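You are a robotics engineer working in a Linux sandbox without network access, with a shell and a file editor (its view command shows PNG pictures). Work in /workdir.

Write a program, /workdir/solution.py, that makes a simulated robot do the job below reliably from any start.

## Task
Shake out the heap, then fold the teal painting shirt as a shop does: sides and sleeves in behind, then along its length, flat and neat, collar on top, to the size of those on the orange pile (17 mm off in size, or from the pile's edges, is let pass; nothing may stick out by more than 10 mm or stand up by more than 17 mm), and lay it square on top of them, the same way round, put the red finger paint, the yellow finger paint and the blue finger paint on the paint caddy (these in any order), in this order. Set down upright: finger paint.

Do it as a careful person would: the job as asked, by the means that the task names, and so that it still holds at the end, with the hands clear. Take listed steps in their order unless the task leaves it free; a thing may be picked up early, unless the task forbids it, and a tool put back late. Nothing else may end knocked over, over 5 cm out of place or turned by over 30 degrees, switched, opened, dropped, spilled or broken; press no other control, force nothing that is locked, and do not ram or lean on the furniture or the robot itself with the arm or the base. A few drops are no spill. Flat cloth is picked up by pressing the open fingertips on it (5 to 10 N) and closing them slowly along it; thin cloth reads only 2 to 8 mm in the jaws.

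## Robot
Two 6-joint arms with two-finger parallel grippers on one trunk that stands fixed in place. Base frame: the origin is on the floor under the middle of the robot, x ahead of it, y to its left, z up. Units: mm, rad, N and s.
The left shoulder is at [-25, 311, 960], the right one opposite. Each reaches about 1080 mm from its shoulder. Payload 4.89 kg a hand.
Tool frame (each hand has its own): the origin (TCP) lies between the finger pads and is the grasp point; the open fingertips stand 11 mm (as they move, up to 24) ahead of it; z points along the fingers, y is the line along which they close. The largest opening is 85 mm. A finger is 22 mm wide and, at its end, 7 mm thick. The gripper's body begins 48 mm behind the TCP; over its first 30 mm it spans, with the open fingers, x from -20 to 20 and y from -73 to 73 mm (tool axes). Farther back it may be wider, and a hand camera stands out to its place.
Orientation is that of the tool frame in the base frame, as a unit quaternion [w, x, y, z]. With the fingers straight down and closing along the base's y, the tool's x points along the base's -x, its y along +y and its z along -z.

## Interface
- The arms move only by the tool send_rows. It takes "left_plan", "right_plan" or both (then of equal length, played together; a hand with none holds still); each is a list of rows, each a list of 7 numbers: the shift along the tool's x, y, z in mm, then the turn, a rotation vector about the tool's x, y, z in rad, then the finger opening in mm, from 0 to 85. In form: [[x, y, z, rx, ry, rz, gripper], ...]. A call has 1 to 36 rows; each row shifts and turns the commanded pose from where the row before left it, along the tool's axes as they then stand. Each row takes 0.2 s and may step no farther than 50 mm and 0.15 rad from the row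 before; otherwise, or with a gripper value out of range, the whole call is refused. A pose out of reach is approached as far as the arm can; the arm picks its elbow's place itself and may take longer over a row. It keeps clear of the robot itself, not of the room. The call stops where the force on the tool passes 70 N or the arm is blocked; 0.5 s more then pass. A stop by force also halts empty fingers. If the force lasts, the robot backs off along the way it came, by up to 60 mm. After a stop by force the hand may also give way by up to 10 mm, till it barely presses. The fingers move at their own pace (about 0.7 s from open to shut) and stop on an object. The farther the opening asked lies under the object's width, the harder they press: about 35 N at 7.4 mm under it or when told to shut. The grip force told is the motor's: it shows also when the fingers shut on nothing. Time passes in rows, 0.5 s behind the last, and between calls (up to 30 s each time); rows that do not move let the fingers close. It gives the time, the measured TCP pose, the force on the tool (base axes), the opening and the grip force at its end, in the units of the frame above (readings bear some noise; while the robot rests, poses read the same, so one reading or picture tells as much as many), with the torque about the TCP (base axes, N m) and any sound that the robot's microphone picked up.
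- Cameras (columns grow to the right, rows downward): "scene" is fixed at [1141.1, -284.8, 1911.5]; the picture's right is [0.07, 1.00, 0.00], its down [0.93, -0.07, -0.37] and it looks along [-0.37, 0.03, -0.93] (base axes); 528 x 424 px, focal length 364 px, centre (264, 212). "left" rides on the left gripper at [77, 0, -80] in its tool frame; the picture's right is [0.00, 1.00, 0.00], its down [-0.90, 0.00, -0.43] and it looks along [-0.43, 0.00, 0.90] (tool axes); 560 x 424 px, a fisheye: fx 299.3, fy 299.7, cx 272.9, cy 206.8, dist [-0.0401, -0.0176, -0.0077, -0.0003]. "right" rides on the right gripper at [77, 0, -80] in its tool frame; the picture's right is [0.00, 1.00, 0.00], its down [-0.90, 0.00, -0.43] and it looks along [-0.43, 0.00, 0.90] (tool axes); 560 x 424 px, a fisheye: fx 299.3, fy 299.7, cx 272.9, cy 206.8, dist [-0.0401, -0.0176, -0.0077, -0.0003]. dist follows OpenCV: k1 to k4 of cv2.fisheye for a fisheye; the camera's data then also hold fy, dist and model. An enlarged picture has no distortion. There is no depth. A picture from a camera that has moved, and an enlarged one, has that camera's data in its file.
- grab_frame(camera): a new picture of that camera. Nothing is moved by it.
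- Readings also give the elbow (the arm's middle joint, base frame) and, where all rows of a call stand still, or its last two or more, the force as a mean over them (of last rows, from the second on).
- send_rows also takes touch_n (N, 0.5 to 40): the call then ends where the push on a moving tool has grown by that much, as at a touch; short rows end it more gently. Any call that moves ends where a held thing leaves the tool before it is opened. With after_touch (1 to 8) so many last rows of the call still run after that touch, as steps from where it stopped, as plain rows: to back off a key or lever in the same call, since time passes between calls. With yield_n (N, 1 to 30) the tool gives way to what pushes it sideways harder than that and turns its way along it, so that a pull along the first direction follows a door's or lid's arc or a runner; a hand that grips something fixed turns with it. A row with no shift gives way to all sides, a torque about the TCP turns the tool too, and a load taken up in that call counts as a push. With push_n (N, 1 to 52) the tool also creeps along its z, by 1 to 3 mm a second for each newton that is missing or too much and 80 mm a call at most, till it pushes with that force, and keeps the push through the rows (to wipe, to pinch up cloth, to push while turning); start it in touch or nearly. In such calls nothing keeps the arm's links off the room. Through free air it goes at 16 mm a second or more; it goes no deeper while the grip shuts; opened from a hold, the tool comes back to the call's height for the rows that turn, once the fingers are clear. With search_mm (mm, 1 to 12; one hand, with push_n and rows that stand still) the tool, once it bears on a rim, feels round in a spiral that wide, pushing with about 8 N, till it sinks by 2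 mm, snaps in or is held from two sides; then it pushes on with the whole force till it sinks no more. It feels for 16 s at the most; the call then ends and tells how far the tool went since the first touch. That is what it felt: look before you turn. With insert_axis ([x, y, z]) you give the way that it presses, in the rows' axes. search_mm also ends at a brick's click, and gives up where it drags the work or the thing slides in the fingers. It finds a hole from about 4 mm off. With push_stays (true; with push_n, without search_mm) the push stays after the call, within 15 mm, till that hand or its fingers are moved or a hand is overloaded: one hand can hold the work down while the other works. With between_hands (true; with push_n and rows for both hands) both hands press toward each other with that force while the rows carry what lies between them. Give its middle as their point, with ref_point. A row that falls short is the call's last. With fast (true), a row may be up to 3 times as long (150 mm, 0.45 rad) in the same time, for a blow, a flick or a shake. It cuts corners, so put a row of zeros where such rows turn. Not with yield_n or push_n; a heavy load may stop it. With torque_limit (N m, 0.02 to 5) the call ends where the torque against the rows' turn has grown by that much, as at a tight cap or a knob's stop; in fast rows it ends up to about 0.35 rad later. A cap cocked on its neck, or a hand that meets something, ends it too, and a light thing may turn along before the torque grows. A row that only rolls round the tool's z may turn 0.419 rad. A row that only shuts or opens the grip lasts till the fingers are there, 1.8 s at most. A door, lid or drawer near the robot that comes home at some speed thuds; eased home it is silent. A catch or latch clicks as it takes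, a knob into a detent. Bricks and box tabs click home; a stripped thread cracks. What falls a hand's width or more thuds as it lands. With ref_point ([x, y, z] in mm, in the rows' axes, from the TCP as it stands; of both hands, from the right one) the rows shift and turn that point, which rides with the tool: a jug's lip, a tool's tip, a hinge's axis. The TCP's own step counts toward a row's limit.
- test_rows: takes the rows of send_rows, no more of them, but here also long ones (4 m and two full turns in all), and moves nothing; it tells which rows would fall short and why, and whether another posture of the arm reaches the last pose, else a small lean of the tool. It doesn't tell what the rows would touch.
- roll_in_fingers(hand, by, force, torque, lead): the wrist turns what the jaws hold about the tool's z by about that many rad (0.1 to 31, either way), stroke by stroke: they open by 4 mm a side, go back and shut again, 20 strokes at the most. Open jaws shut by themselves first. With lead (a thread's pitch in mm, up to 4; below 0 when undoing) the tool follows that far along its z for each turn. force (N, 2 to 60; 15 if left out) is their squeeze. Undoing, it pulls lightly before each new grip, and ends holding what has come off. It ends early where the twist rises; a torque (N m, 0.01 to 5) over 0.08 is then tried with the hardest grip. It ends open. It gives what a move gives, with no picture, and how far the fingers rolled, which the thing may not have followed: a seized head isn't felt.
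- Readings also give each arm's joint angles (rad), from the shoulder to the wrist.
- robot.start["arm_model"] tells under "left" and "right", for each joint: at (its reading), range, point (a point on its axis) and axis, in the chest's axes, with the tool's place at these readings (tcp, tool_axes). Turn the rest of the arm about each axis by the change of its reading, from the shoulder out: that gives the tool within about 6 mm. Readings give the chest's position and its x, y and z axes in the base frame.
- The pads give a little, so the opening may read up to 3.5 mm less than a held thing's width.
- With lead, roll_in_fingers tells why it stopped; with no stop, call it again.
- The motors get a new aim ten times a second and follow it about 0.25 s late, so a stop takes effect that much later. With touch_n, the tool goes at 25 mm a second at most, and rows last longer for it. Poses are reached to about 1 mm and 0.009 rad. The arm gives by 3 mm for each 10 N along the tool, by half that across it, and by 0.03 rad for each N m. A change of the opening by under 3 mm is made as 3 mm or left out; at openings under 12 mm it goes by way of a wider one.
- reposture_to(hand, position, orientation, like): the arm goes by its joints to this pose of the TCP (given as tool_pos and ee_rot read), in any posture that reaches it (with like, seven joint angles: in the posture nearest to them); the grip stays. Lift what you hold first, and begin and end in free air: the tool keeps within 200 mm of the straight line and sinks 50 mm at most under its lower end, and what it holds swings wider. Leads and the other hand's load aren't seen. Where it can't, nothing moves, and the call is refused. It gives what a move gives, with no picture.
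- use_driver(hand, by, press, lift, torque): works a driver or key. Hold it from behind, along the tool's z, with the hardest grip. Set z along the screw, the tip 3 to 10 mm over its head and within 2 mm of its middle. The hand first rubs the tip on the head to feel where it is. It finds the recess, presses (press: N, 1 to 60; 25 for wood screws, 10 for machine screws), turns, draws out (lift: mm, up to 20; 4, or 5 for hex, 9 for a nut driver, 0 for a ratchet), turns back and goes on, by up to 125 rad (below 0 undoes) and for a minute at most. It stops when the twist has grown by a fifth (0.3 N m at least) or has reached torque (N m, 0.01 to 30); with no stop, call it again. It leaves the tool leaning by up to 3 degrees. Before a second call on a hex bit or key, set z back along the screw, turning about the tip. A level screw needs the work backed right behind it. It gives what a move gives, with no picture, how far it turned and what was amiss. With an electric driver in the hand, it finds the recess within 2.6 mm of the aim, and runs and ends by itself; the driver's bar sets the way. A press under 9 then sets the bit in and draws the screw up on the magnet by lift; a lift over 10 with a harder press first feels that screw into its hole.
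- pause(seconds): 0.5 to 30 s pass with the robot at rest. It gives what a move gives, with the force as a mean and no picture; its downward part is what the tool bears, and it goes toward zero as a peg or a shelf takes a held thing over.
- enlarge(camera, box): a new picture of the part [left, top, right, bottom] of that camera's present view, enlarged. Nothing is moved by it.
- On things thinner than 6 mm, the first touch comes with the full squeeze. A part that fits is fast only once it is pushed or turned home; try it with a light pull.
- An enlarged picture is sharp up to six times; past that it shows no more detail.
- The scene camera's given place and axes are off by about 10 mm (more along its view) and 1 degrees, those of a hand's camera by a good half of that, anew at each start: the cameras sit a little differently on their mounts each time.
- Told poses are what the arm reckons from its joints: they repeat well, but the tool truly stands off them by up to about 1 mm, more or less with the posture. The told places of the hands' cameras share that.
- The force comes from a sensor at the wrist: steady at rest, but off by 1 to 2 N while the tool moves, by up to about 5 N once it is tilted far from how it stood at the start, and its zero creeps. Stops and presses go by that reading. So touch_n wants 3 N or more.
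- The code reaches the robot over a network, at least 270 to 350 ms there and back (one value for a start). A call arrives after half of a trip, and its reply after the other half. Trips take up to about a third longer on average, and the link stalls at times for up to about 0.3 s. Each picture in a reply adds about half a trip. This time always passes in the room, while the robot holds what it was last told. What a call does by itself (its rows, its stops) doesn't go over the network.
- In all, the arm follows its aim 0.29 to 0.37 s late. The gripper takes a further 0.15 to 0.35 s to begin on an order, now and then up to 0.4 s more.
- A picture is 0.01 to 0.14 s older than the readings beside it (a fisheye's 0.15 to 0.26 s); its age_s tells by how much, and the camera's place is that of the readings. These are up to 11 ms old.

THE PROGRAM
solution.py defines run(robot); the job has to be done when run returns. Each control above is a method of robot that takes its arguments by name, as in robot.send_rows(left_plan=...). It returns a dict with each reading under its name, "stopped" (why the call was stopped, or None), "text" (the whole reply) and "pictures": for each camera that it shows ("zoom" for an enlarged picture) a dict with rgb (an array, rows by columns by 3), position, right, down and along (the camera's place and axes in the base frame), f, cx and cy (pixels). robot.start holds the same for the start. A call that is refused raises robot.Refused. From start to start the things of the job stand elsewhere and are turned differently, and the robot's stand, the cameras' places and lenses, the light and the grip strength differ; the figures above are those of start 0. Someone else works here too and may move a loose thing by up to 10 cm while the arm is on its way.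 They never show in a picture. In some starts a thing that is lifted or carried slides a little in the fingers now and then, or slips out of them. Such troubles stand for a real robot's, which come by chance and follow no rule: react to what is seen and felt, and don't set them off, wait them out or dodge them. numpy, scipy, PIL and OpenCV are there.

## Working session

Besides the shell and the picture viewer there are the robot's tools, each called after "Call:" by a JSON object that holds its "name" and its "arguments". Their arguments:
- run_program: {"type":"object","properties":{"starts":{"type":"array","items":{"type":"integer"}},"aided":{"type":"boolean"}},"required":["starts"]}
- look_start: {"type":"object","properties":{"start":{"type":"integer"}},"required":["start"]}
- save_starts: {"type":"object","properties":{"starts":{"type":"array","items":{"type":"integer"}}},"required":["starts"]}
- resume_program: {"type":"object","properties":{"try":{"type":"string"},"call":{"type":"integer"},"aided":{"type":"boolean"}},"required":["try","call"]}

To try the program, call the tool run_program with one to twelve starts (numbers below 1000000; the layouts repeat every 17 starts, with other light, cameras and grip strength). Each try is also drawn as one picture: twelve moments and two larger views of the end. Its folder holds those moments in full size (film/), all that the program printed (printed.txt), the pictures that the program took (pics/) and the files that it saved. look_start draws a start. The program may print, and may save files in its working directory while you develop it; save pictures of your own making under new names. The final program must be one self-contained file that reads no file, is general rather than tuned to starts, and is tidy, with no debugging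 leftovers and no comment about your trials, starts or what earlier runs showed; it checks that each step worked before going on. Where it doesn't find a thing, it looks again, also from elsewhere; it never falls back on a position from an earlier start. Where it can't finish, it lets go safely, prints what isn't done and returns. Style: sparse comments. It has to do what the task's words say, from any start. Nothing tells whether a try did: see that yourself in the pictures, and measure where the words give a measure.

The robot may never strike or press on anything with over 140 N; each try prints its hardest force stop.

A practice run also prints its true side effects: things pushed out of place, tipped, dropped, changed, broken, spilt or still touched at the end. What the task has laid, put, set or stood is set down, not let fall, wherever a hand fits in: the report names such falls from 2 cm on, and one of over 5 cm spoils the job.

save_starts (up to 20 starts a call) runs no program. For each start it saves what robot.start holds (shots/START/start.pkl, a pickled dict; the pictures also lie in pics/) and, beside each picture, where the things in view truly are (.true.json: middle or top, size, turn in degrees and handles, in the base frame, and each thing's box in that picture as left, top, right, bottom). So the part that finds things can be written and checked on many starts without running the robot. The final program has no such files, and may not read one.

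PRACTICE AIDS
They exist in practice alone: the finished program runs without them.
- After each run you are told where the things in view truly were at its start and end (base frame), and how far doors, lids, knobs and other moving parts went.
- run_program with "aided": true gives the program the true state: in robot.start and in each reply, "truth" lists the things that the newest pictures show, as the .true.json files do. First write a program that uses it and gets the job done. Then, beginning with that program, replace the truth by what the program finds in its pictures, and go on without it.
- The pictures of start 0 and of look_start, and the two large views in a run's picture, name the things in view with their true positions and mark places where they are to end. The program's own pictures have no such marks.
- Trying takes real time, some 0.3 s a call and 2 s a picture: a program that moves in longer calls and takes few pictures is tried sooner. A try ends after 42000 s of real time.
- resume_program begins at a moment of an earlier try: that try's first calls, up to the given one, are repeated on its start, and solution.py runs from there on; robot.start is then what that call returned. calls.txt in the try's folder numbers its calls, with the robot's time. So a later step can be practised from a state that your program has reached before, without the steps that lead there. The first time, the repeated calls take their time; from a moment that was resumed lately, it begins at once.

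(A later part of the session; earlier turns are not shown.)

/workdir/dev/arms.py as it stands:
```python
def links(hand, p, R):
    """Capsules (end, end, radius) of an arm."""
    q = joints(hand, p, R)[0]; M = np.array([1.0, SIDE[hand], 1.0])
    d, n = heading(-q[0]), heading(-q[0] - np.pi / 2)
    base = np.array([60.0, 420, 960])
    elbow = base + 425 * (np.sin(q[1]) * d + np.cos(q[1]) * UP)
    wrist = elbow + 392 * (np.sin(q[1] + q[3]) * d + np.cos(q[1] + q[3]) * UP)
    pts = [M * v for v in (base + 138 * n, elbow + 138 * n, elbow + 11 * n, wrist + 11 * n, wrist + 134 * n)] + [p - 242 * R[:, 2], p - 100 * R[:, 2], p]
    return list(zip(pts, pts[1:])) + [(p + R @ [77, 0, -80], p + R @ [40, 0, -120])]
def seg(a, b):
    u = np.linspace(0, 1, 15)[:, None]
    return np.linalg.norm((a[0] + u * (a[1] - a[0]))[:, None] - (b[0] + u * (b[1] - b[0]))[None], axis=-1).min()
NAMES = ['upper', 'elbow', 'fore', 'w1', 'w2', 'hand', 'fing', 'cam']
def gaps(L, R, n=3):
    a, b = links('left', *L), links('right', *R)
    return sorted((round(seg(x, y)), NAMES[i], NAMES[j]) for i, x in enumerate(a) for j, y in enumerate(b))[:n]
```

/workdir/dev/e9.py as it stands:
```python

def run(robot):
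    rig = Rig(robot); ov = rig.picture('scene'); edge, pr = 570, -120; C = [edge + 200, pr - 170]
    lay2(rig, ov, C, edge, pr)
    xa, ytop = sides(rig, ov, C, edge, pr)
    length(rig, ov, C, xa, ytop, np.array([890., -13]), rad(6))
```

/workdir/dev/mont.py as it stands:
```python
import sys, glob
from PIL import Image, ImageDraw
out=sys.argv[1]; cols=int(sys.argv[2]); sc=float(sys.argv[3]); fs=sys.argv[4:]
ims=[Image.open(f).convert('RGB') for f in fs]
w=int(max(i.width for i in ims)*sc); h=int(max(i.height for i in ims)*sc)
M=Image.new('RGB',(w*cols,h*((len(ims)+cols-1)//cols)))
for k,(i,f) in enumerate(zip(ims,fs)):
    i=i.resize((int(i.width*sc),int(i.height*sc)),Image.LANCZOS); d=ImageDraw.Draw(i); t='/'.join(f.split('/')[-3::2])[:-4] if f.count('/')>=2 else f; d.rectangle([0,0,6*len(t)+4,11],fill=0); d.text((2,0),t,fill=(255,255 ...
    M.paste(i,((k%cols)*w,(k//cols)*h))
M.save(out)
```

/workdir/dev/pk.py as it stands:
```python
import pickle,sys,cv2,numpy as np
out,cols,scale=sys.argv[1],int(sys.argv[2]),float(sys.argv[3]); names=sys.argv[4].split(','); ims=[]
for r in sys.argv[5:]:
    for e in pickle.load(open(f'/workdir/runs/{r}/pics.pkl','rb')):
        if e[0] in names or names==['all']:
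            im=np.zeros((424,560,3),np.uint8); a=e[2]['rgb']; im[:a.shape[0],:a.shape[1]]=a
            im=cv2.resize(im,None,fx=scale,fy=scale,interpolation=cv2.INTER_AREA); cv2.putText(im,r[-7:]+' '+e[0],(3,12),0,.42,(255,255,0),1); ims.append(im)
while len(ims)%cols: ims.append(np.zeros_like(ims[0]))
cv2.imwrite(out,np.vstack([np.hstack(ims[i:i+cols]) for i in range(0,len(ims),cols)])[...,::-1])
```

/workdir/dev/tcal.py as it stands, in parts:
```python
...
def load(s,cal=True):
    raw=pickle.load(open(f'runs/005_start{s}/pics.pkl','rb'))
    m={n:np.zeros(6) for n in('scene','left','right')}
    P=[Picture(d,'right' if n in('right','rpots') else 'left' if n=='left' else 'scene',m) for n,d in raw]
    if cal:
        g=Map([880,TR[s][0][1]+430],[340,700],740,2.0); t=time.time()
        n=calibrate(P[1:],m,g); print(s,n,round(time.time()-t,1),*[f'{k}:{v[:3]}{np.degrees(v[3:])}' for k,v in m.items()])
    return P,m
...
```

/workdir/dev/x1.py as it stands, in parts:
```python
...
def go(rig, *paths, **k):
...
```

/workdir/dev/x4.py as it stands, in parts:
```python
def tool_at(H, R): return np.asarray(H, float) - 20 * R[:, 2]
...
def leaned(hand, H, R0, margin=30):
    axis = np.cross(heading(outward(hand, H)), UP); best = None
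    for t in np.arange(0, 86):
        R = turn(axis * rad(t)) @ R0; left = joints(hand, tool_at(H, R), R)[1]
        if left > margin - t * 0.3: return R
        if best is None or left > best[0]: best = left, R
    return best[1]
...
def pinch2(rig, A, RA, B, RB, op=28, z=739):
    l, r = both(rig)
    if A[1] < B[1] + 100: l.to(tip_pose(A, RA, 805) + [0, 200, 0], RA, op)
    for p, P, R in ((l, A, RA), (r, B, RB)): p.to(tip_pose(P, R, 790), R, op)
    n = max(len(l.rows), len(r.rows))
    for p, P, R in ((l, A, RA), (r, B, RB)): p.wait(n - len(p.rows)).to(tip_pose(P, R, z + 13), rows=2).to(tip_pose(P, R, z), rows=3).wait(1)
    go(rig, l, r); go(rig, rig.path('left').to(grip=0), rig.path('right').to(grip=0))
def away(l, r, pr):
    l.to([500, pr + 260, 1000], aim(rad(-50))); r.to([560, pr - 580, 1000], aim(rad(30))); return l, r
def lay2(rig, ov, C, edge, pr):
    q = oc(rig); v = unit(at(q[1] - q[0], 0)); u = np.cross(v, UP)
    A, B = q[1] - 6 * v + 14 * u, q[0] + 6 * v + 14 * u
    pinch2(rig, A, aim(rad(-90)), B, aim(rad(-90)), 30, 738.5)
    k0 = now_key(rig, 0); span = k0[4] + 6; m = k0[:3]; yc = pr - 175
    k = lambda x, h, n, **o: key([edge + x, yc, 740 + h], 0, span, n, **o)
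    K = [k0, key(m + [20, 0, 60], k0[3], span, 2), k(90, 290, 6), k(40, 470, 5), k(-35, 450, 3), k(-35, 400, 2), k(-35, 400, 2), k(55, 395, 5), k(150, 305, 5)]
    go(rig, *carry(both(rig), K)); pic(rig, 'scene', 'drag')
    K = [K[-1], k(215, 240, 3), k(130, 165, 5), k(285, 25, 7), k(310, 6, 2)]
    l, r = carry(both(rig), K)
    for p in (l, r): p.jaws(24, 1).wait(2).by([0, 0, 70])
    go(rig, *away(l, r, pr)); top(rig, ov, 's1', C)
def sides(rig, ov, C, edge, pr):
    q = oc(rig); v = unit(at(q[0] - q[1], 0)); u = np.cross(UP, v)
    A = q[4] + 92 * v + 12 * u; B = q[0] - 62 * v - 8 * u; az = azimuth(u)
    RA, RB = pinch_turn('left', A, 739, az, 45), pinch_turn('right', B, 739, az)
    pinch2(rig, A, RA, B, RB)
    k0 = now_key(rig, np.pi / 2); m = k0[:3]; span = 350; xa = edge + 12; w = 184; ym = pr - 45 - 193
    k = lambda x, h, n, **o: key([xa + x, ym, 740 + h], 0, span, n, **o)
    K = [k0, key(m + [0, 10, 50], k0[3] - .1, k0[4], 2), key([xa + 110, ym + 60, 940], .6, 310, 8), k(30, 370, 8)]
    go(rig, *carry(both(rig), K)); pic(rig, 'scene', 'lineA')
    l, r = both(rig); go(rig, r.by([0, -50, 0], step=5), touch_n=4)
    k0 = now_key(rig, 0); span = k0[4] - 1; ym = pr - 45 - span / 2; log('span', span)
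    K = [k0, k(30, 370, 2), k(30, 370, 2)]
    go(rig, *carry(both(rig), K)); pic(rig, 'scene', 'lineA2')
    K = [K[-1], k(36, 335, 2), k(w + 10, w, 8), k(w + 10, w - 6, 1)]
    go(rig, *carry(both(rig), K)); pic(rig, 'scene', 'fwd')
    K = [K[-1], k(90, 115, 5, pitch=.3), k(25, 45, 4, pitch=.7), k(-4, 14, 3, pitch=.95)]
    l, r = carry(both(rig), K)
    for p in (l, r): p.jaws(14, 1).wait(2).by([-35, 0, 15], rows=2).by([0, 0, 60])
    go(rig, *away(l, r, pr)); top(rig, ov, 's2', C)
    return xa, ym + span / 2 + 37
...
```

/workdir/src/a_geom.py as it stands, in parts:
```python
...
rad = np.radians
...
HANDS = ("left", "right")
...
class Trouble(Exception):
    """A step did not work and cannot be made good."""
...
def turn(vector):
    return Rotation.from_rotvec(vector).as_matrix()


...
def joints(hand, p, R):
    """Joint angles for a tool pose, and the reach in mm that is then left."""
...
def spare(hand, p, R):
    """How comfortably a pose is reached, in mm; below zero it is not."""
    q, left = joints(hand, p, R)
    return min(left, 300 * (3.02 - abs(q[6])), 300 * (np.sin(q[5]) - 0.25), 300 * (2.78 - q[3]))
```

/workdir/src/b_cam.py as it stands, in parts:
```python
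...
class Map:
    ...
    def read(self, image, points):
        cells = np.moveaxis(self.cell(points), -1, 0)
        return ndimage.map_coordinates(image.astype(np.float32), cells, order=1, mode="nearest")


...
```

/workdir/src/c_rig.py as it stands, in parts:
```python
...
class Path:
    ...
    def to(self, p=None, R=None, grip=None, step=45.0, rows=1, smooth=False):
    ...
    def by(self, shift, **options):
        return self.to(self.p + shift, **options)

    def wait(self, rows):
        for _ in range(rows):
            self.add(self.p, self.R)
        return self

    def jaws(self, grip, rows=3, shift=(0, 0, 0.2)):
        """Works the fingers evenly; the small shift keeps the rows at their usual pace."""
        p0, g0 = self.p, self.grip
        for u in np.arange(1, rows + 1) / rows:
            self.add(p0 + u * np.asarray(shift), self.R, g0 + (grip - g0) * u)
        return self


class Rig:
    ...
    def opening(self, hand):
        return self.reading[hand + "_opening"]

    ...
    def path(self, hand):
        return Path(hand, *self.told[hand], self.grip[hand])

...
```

Call:
{"name": "resume_program", "arguments": {"try": "004_start0", "call": 24, "aided": true}}

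```text
start 0: the program crashed; ended at 117 s after 18 calls; force stops 0; side effects: none; picture: runs/013_start0/film.png
truly, at the start (base frame, mm): teal painting shirt middle [737.0, 237.0, 772.0], its own corners (two of the hem, then the upper outer ends) [[652.0, 223.0, 742.0], [729.0, 241.0, 741.0], [783.0, 137.0, 741.0], [681.0, 311.0, 741.0]], the middle of its top edge [826.0, 207.0, 742.0], 21% lying open; finger paint middle [767.0, -667.0, 772.0], turned -73.0 degrees; paint caddy middle [957.0, -681.0, 761.0], turned 20.0 degrees; finger paint middle [787.0, -749.0, 772.0], turned -73.0 degrees; finger paint middle [666.0, -760.0, 769.0], turned -111.0 degrees
truly, at the end (base frame, mm): teal painting shirt middle [652.0, -173.0, 762.0], its own corners (two of the hem, then the upper outer ends) [[580.0, -279.0, 682.0], [808.0, -201.0, 754.0], [575.0, -93.0, 709.0], [655.0, -207.0, 769.0]], the middle of its top edge [647.0, -174.0, 782.0], 28% lying open; finger paint middle [767.0, -667.0, 772.0], turned -73.0 degrees; paint caddy middle [957.0, -681.0, 761.0], turned 20.0 degrees; finger paint middle [787.0, -749.0, 772.0], turned -73.0 degrees; finger paint middle [666.0, -760.0, 769.0], turned -111.0 degrees; paint board middle [817.0, -695.0, 743.0], turned -73.0 degrees; red tape gun middle [839.0, -671.0, 621.0], turned 2.0 degrees; folded painting shirt middle [890.0, -13.0, 771.0], turned -84.0 degrees; folded painting shirt middle [908.0, -30.0, 750.0], turned -88.0 degrees; packing board middle [855.0, -370.0, 587.0], turned -90.0 degrees
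Traceback (most recent call last):
  File "solution.py", line 558, in run
    xa, ytop = sides(rig, ov, C, edge, pr)
               ~~~~~^^^^^^^^^^^^^^^^^^^^^^
  File "solution.py", line 541, in sides
    go(rig, *away(l, r, pr)); top(rig, ov, 's2', C)
    ~~^^^^^^^^^^^^^^^^^^^^^^
  File "solution.py", line 448, in go
    t = rig.reading['text']; log('   SHORT', t[t.find('chest axes') + 60:][:500].replace('\n', ' ')); raise Trouble('short')
                                                                                                      ^^^^^^^^^^^^^^^^^^^^^^
<run_path>.Trouble: short
```

```bash
cd /workdir; cat runs/013_start0/log.txt; python3 dev/pk.py /tmp/a.png 2 .7 lineA,lineA2,fwd,drag 013_start0; python3 dev/mont.py /tmp/m.png 2 .9 /tmp/a.png runs/013_start0/s1.png
```

```text
1 grab r1 t=None  T[635,-525,742][633,-205,751][917,-163,749][899,-582,745][812,-353,746] 0.7 774
2 send r11 t=60.7 |l[647,-211,765]F[-1,1,4]o30.4|r[649,-519,765]F[-1,0,8]o30.8 T[635,-525,741][633,-202,743][917,-163,749][899,-582,745][812,-353,746] 0.7 774
3 send r56 t=66.6 |l[647,-212,766]F[1,0,5]o4.2|r[650,-519,766]F[0,1,10]o4.6 T[649,-525,742][646,-203,744][908,-162,750][899,-583,744][805,-353,746] 0.68 774
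4 send r59 t=74.5 |l[716,-136,1065]F[0,-1,0]o3.4|r[720,-452,1065]F[0,1,0]o3.4 T[719,-458,1041][718,-129,1042][679,-118,743][681,-491,741][576,-288,707] 0.35 1055
5 grab r3 t=None 
6 send r50 t=84.0 |l[498,140,1002]F[0,-1,0]o23.6|r[581,-683,988]F[0,0,0]o23.6 T[900,-458,751][905,-135,754][678,-118,742][681,-490,741][576,-288,707] 0.74 777
7 send r1 t=85.2 |l[498,141,1002]F[0,0,0]o23.6|r[560,-700,999]F[0,0,1]o23.6
8 enla r1 t=None 
  pinch left [587, -380, 707] (0, 45)
  pinch right [893, -396, 751] (0, 0)
   SPARE gap 9 (156, 'hand', 'upper') 11 / 20
9 send r16 t=91.5 |l[576,-380,764]F[1,1,2]o27.7|r[893,-396,766]F[-1,0,6]o27.7 T[902,-457,750][905,-135,754][678,-118,742][681,-490,741][581,-286,705] 0.73 777
10 send r54 t=97.5 |l[576,-380,764]F[0,1,3]o2.3|r[894,-396,766]F[0,0,6]o0.0 T[912,-441,751][914,-145,754][676,-117,741][681,-490,741][576,-296,705] 0.73 777
   SPARE gap 11 (158, 'w2', 'upper') 2 / 18
11 send r33 t=102.6 |l[610,-181,1130]F[0,0,0]o1.9|r[612,-533,1130]F[1,0,0]o0.0 T[534,-289,741][811,-197,754][571,-135,789][568,-221,958][564,-172,1017] 0.29 1110
12 grab r2 t=None  T[536,-293,741][811,-197,754][568,-131,789][569,-224,959][564,-174,1017] 0.29 1111
13 send r16 t=106.1 |r[612,-583,1130]F[0,0,0]o0.0 T[535,-291,741][811,-197,754][570,-133,789][569,-224,959][564,-174,1018] 0.29 1111
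span 399.0
14 send r9 t=107.8 |l[611,-163,1131]F[0,0,0]o1.9|r[612,-564,1130]F[0,0,1]o0.0 T[528,-270,741][808,-201,754][572,-119,788][566,-205,959][564,-155,1017] 0.28 1110
15 grab r2 t=None  T[528,-269,741][808,-200,754][573,-115,788][566,-204,959][564,-154,1017] 0.29 1110
16 send r19 t=111.4 |l[772,-162,937]F[0,0,0]o1.9|r[777,-563,938]F[0,0,1]o0.0 T[578,-279,685][808,-201,754][570,-100,738][678,-203,801][712,-167,839] 0.27 917
17 grab r2 t=None 
18 send r35 t=116.7 |l[525,-164,781]F[1,1,0]o14.1|r[539,-563,776]F[-1,1,0]o14.1 T[580,-279,682][808,-201,754][575,-93,709][655,-207,769][647,-174,782] 0.28 822
   SHORT .0001, 0.0, 1.0]]
```

View /tmp/m.png

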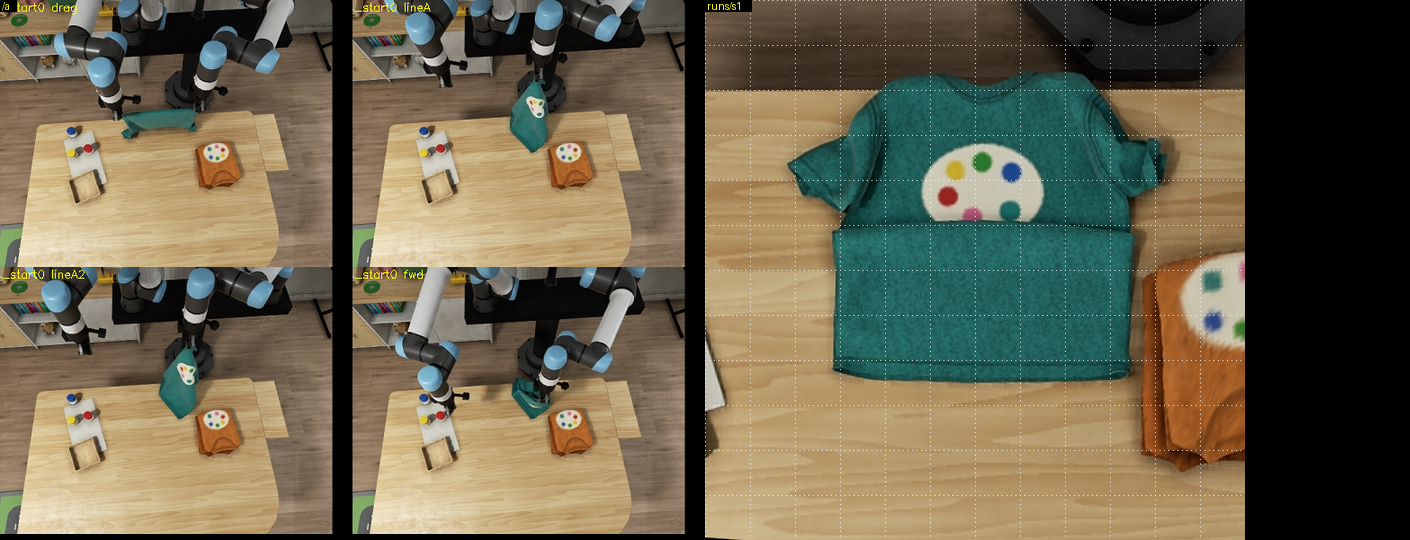

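```bash
cd /workdir
sed -i 's/300 \* (2.78 - q\[3\])/300 * (2.6 - q[3])/' src/a_geom.py
python3 - <<'EOF'
s=open('dev/x4.py').read()
s=s.replace("k(40, 470, 5), k(-35, 450, 3), k(-35, 400, 2), k(-35, 400, 2), k(55, 395, 5), k(150, 305, 5)]","k(40, 470, 5), k(0, 460, 2), k(0, 440, 2), k(0, 440, 2), k(30, 418, 2), k(78, 385, 3), k(150, 310, 4)]")
s=s.replace("k(215, 240, 3), k(130, 165, 5), k(285, 25, 7), k(310, 6, 2)]","k(225, 235, 3), k(135, 160, 5), k(290, 25, 7), k(315, 6, 2)]")
s=s.replace("B = q[0] - 62 * v - 8 * u","B = q[0] - 64 * v - 20 * u")
s=s.replace("""    for t in np.arange(0, 86):
        R = turn(axis""","""    for t in np.arange(0, 60):
        R = turn(-axis * rad(t)) @ R0
        if joints(hand, tool_at(H, R), R)[0][3] < 2.45: break
    if t: return R
    for t in np.arange(0, 86):
        R = turn(axis""")
s=s.replace("go(rig, rig.path('left').to(grip=0), rig.path('right').to(grip=0))\n","go(rig, rig.path('left').to(grip=0), rig.path('right').to(grip=0))\n    if min(rig.opening(h) for h in HANDS) < .8: raise Trouble('empty')\n")
s=s.replace("p.jaws(14, 1).wait(2).by([-35, 0, 15], rows=2)","p.jaws(14, 1).wait(2).by([-20, 0, 20], rows=2)")
s=s.replace("pinch2(rig, A, RA, B, RB)\n    k0","pinch2(rig, A, RA, B, RB, 30, 738.5)\n    k0")
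open('dev/x4.py','w').write(s)
EOF
dev/mk.sh dev/arms.py dev/x1.py dev/x4.py dev/e9.py && python3 dev/dry.py 0
```

```text
   SPARE gap 20 (153, 'fing', 'fing') 13 / 23
   SPARE gap 21 (171, 'fing', 'fing') 0 / 1
   SPARE gap 22 (166, 'fing', 'fing') 14 / 27
   SPARE gap 24 (166, 'fing', 'fing') 2 / 34
 25 enla r0 t=73.6 
```

Call:
{"name": "resume_program", "arguments": {"try": "004_start0", "call": 24, "aided": true}}

```text
start 0: the program ran to its end; ended at 145 s after 25 calls; force stops 0; side effects: none; picture: runs/014_start0/film.png
truly, at the start (base frame, mm): teal painting shirt middle [737.0, 237.0, 772.0], its own corners (two of the hem, then the upper outer ends) [[652.0, 223.0, 742.0], [729.0, 241.0, 741.0], [783.0, 137.0, 741.0], [681.0, 311.0, 741.0]], the middle of its top edge [826.0, 207.0, 742.0], 21% lying open; finger paint middle [767.0, -667.0, 772.0], turned -73.0 degrees; paint caddy middle [957.0, -681.0, 761.0], turned 20.0 degrees; finger paint middle [787.0, -749.0, 772.0], turned -73.0 degrees; finger paint middle [666.0, -760.0, 769.0], turned -111.0 degrees
truly, at the end (base frame, mm): teal painting shirt middle [899.0, -10.0, 791.0], its own corners (two of the hem, then the upper outer ends) [[972.0, 89.0, 772.0], [946.0, -105.0, 768.0], [933.0, -128.0, 779.0], [957.0, 95.0, 780.0]], the middle of its top edge [1008.0, 10.0, 800.0], 39% lying open; finger paint middle [767.0, -667.0, 772.0], turned -73.0 degrees; paint caddy middle [957.0, -681.0, 761.0], turned 20.0 degrees; finger paint middle [787.0, -749.0, 772.0], turned -73.0 degrees; finger paint middle [666.0, -760.0, 769.0], turned -111.0 degrees; paint board middle [817.0, -695.0, 743.0], turned -73.0 degrees
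```

```bash
cd /workdir; cat runs/014_start0/log.txt; python3 dev/pk.py /tmp/a.png 2 .7 lineA2,fwd,pack 014_start0; python3 dev/mont.py /tmp/m.png 2 .9 runs/014_start0/s1.png /tmp/a.png runs/014_start0/s2.png runs/014_start0/s3.png
```

```text
1 grab r1 t=None  T[635,-525,742][633,-205,751][917,-163,749][899,-582,745][812,-353,746] 0.7 774
2 send r11 t=60.7 |l[647,-211,765]F[-1,1,5]o30.4|r[649,-519,765]F[-1,0,7]o30.8 T[635,-525,741][633,-203,743][917,-163,749][899,-582,745][812,-353,746] 0.7 774
3 send r55 t=66.7 |l[648,-211,766]F[1,0,5]o3.4|r[650,-519,766]F[1,0,9]o3.4 T[650,-525,741][647,-204,748][907,-160,750][899,-583,743][804,-353,746] 0.67 773
4 send r59 t=74.2 |l[717,-136,1070]F[0,-1,0]o3.4|r[720,-453,1070]F[0,1,0]o3.4 T[719,-459,1046][720,-130,1052][692,-107,746][690,-498,741][606,-293,742] 0.28 1062
5 grab r3 t=None 
6 send r59 t=84.5 |l[498,141,1001]F[0,-1,0]o23.6|r[581,-683,988]F[1,0,0]o23.6 T[902,-451,760][899,-138,758][693,-107,747][690,-496,741][604,-293,742] 0.7 774
7 send r1 t=85.7 |l[499,141,1001]F[0,0,0]o23.6|r[559,-699,999]F[1,0,1]o23.6
8 enla r1 t=None 
  pinch left [617, -385, 742] (0, 45)
  pinch right [881, -387, 760] (0, 0)
9 send r12 t=91.2 |l[607,-384,766]F[1,1,4]o30.4|r[881,-387,766]F[-2,0,8]o29.6 T[900,-449,763][899,-138,758][693,-107,747][690,-496,741][604,-293,742] 0.7 774
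10 send r62 t=97.2 |l[607,-384,766]F[1,2,6]o3.0|r[881,-387,767]F[1,-1,7]o3.4 T[897,-435,764][907,-151,759][693,-107,747][690,-496,741][598,-305,742] 0.69 774
11 send r52 t=102.7 |l[610,-181,1130]F[0,0,0]o2.7|r[612,-533,1130]F[1,0,0]o2.7 T[573,-547,1070][652,-540,860][625,-218,788][581,-226,955][607,-149,1036] 0.16 1116
12 grab r3 t=None  T[574,-547,1068][670,-539,863][637,-218,789][575,-226,956][609,-149,1035] 0.18 1116
13 send r22 t=106.1 |r[611,-582,1130]F[1,1,0]o2.3 T[591,-569,1054][611,-521,861][663,-238,797][572,-253,965][627,-148,1035] 0.22 1116
span 399.0
14 send r11 t=107.8 |l[611,-163,1130]F[0,-1,0]o2.7|r[612,-564,1129]F[0,1,1]o2.3 T[592,-550,1054][615,-500,860][653,-220,796][571,-234,966][625,-129,1036] 0.21 1117
15 grab r2 t=None  T[592,-550,1054][616,-500,860][650,-220,796][572,-234,966][625,-129,1036] 0.21 1117
16 send r24 t=111.4 |l[772,-162,938]F[0,-1,0]o2.7|r[776,-564,937]F[0,1,1]o2.3 T[751,-551,864][679,-507,742][666,-229,741][729,-233,776][778,-123,842] 0.39 924
17 grab r3 t=None  T[751,-551,864][679,-507,742][666,-229,742][728,-233,776][778,-123,843] 0.39 924
18 send r40 t=120.3 |l[499,141,1001]F[0,0,0]o14.1|r[559,-700,1000]F[0,0,0]o14.1 T[625,-544,742][668,-507,741][665,-229,741][703,-223,757][650,-115,748] 0.53 781
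19 enla r1 t=None 
  pinch left [592, -350] (0, 40)
  pinch right [756, -350] (0, 0)
   SPARE gap 20 (153, 'fing', 'fing') 13 / 23
20 send r13 t=126.4 |l[585,-349,767]F[1,1,2]o25.8|r[755,-349,766]F[-1,0,6]o25.8 T[625,-544,742][668,-507,742][665,-229,741][703,-223,757][650,-116,749] 0.53 781
   SPARE gap 21 (171, 'fing', 'fing') 0 / 1
21 send r29 t=129.2 |l[584,-349,767]F[1,1,1]o1.9|r[756,-349,766]F[-1,-1,7]o1.5 T[629,-540,743][672,-503,741][666,-231,741][705,-227,757][657,-123,754] 0.51 781
   SPARE gap 22 (166, 'fing', 'fing') 14 / 27
22 send r65 t=135.6 |l[989,84,1043]F[0,0,1]o1.5|r[1006,-85,1042]F[-1,0,0]o1.5 T[975,94,810][974,-138,834][1017,-116,863][986,93,832][1076,19,785] 0.2 1032
23 grab r4 t=None  T[971,93,810][969,-139,835][1013,-117,863][983,92,832][1071,17,785] 0.2 1033
   SPARE gap 24 (166, 'fing', 'fing') 2 / 34
24 send r57 t=144.5 |l[498,347,1000]F[0,0,0]o17.9|r[559,-492,999]F[0,0,0]o17.5 T[972,89,772][946,-105,768][933,-128,779][957,95,780][1008,10,800] 0.39 823
25 enla r1 t=None 
```

View /tmp/m.png

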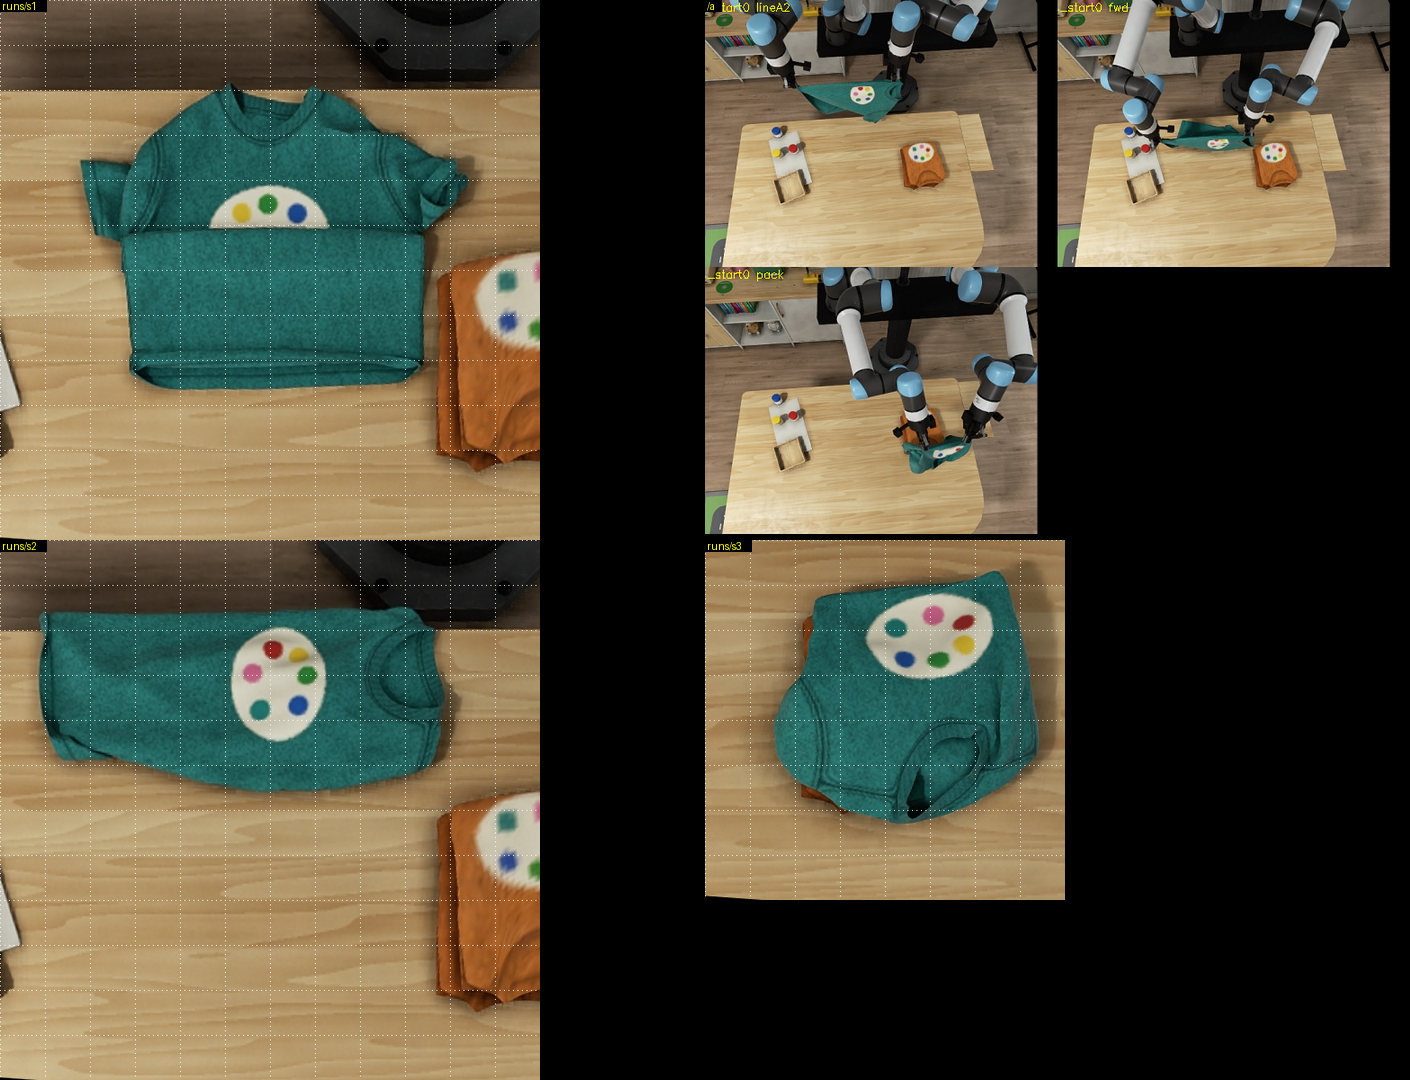

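```bash
cd /workdir
ls runs/014_start0/film; python3 - <<'EOF'
import pickle,cv2,numpy as np
P={e[0]:e for e in pickle.load(open('/workdir/runs/014_start0/pics.pkl','rb'))}
ims=[]
for n,(x,y) in (('lineA',(190,140)),('lineA2',(200,140)),('fwd',(190,200)),('pack',(360,290))):
    im=P[n][2]['rgb'][y-60:y+60,x-100:x+100]; ims.append(cv2.resize(im,None,fx=3,fy=3,interpolation=cv2.INTER_CUBIC))
cv2.imwrite('/tmp/m.png',np.vstack([np.hstack(ims[:2]),np.hstack(ims[2:])])[...,::-1])
EOF
```

```text
00_56s.png
01_57s.png
02_74s.png
03_74s.png
04_91s.png
05_97s.png
06_103s.png
07_108s.png
08_120s.png
09_129s.png
10_145s.png
11_145s.png
```

View /workdir/runs/014_start0/film.png

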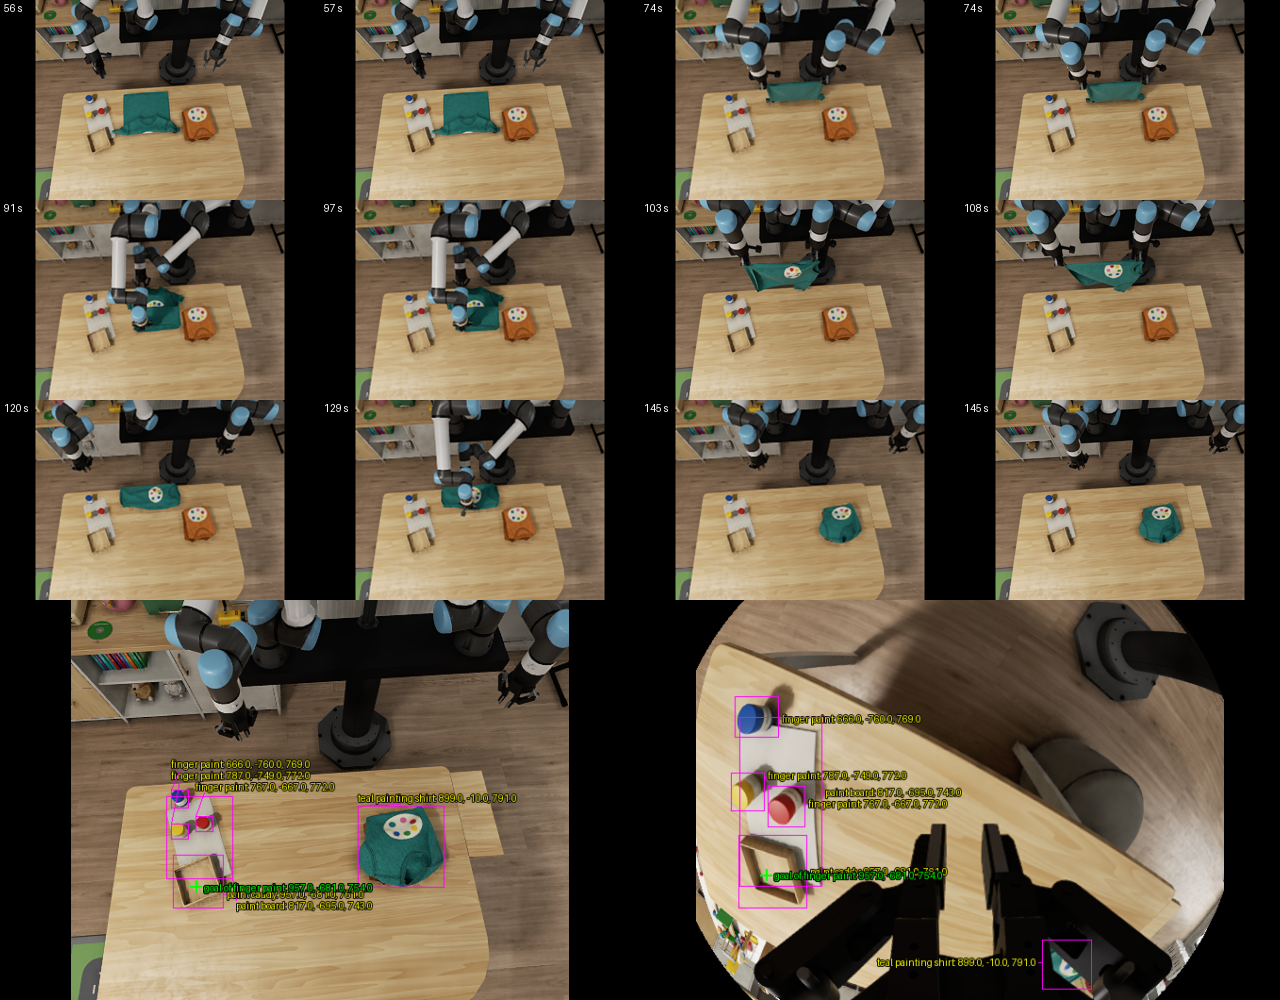

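```bash
cd /workdir && cat dev/e4.py dev/tcal.py dev/tpile.py; python3 - <<'EOF'
import pickle
P=pickle.load(open('/workdir/runs/005_start17/pics.pkl','rb')); print([(type(e),[str(x)[:20] for x in e] if isinstance(e,tuple) else '') for e in P][:3], len(P))
EOF
python3 dev/mont.py /tmp/m.png 4 .62 shots/{1,3,5,7,10,11,13,15}/pics/000_scene.png
```

```text
def run(robot):
    b = Bot(robot); t = b.truth; L = layout(b); sc = robot.start['pictures']['scene']; pics = []
    C = np.array([EDGE[L] + 200, PR[L] - 230, 740.]); heap = np.array([*t['centre'][:2], 740.]); pile = np.array([EDGE[L] + 280, PR[L] + 105, 740.])
    pots = np.mean([x['centre'] for x in b.last['truth'] if x['name'] == 'finger paint'], 0); pots[2] = 740
    def keep(n, c): pics.append((n, c))
    keep('scene', sc)
    for n, p, r in (('zC', C, 330), ('zpile', pile, 200), ('zheap', heap, 200), ('zpots', pots + [70, 0, 0], 260)): keep(n, b.zoom(box_of(sc, p, r)))
    D = (pile + heap) / 2 - [60, 0, 0]
    ar, al = outward('right', C), outward('left', D)
    for k, (da, tilt, roll, dist) in enumerate([(0, 25, 80, 330), (0, 10, 0, 430), (.6, 20, -60, 330)]):
        vr = view(C, pose(ar + da, rad(tilt), rad(roll)), dist); vl = view(D, pose(al - da, rad(tilt), rad(-roll)), dist + 40)
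        log(joints('right', *vr), joints('left', *vl))
        b.go(right=(*vr, 85), left=(*vl, 85))
        keep('right', b.shot('right')); keep('left', b.shot('left'))
    a = outward('right', pots)
    for da, tilt, tg in ((-.5, 15, pots), (.5, 30, pots + [120, 0, 0])):
        vr = view(tg, pose(a + da, rad(tilt)), 330); b.go(right=vr); keep('rpots', b.shot('right'))
    for tilt in (0, 20, 40):
        b.go(right=(C + [0, 0, 60], pose(ar, rad(tilt)), 30))
        b.go(right=(C + [0, 0, 32], None))
        b.go(right=(C + [0, 0, 10], None), step=3, touch_n=5)
        o = b.call('pause', seconds=.5); log('touch', tilt, o['right_tool_pos'], o['right_force'])
        for dz in (1, 1):
            p = b.pos('right'); o = b.go(right=(p - [0, 0, dz], None), hold=2); log('press', o['right_tool_pos'], o['right_force'])
        b.go(right=(C + [0, 0, 60], None))
    pickle.dump(pics, open('pics.pkl', 'wb'))
import pickle,time,sys
exec(open('src/a_geom.py').read()); exec(open('src/b_cam.py').read())
np.set_printoptions(precision=1,suppress=True)
TR={17:[(767,-667),(787,-749)],20:[(779,-731),(807,-811)],22:[(776,-796),(773,-866)],24:[(820,-420),(828,-525)],28:[(752,-688),(780,-766)],30:[(808,-417),(836,-497)],31:[(757,-604),(756,-699)]}
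def load(s,cal=True):
    raw=pickle.load(open(f'runs/005_start{s}/pics.pkl','rb'))
    m={n:np.zeros(6) for n in('scene','left','right')}
    P=[Picture(d,'right' if n in('right','rpots') else 'left' if n=='left' else 'scene',m) for n,d in raw]
    if cal:
        g=Map([880,TR[s][0][1]+430],[340,700],740,2.0); t=time.time()
        n=calibrate(P[1:],m,g); print(s,n,round(time.time()-t,1),*[f'{k}:{v[:3]}{np.degrees(v[3:])}' for k,v in m.items()])
    return P,m
if __name__=='__main__':
  for s in TR:
    P,m=load(s)
    out=[]
    for p in (P[4],P[-2],P[-1]):
        g=Map(TR[s][1],60,798,.5); h,sa,v=hsv(p.sample(g.points))
        b=blobs(opened((h>42)&(h<62)&(sa>.55),4))
        if not b: continue
        d=ndimage.distance_transform_edt(b[0]); 
        c=np.argwhere(d>d.max()-1.5).mean(0); out.append(np.r_[g.place(c)[:2]-TR[s][1],d.max()])
    print('    yellow lid err',*out)
    if s==22:
        g=Map([880,TR[s][0][1]+430],[340,700],740,2.0)
        ims=[np.clip(grain(p,g)[0]*1500+128,0,255).astype(np.uint8) for p in (P[1],P[5],P[7],P[8])]
        cv2.imwrite('pics/a.png',np.vstack([np.hstack(ims[:2]),np.hstack(ims[2:])]))
exec(open('dev/tcal.py').read().split("if __name__")[0])
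import json
PT={17:(891,-37,-90),20:(901,-95,-97),22:(837,-130,-61),24:(901,204,-76),28:(837,-50,-105),30:(883,233,-85),31:(886,71,-104)}
ims=[];ALL={}
for s,(x,y,a) in PT.items():
    P,m=load(s); ALL[s]=m
    u=heading(rad(a+90)); v=np.cross(UP,u)
    I,J=np.meshgrid(np.arange(-140,140.),np.arange(-125,125.),indexing='ij')
    pts=np.array([x,y,781.])+I[...,None]*u+J[...,None]*v
    col=[]
    for p in (P[2],P[8]):
        im=p.sample(pts).copy(); cv2.rectangle(im,(125-95,140-115),(125+94,140+114),(255,255,255),1); col.append(im)
    ims.append(np.vstack(col))
pickle.dump(ALL,open('dev/mounts005.pkl','wb'))
top=np.hstack(ims[:6])
row=[]
for s,c in((0,(828,-362)),(9,(831,-365)),(4,(825,-135))):
    import glob
    f=sorted(glob.glob(f'runs/004_start{s}/pics/*zoom.json'))[-1]; d=json.load(open(f)); d['rgb']=cv2.imread(f[:-4]+'png')[...,::-1]
    p=Picture(d,'scene',{'scene':np.zeros(6)}); g=Map((c[0]-30,c[1]),250,745); im=p.sample(g.points).copy()
    im[::50,::5]=255; im[::5,::50]=255; row.append(im)
cv2.imwrite('pics/a.png',np.vstack([top,np.hstack(row)])[...,::-1])
[(<class 'tuple'>, ['scene', "{'position': array(["]), (<class 'tuple'>, ['zC', "{'position': array(["]), (<class 'tuple'>, ['zpile', "{'position': array(["])] 13
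```

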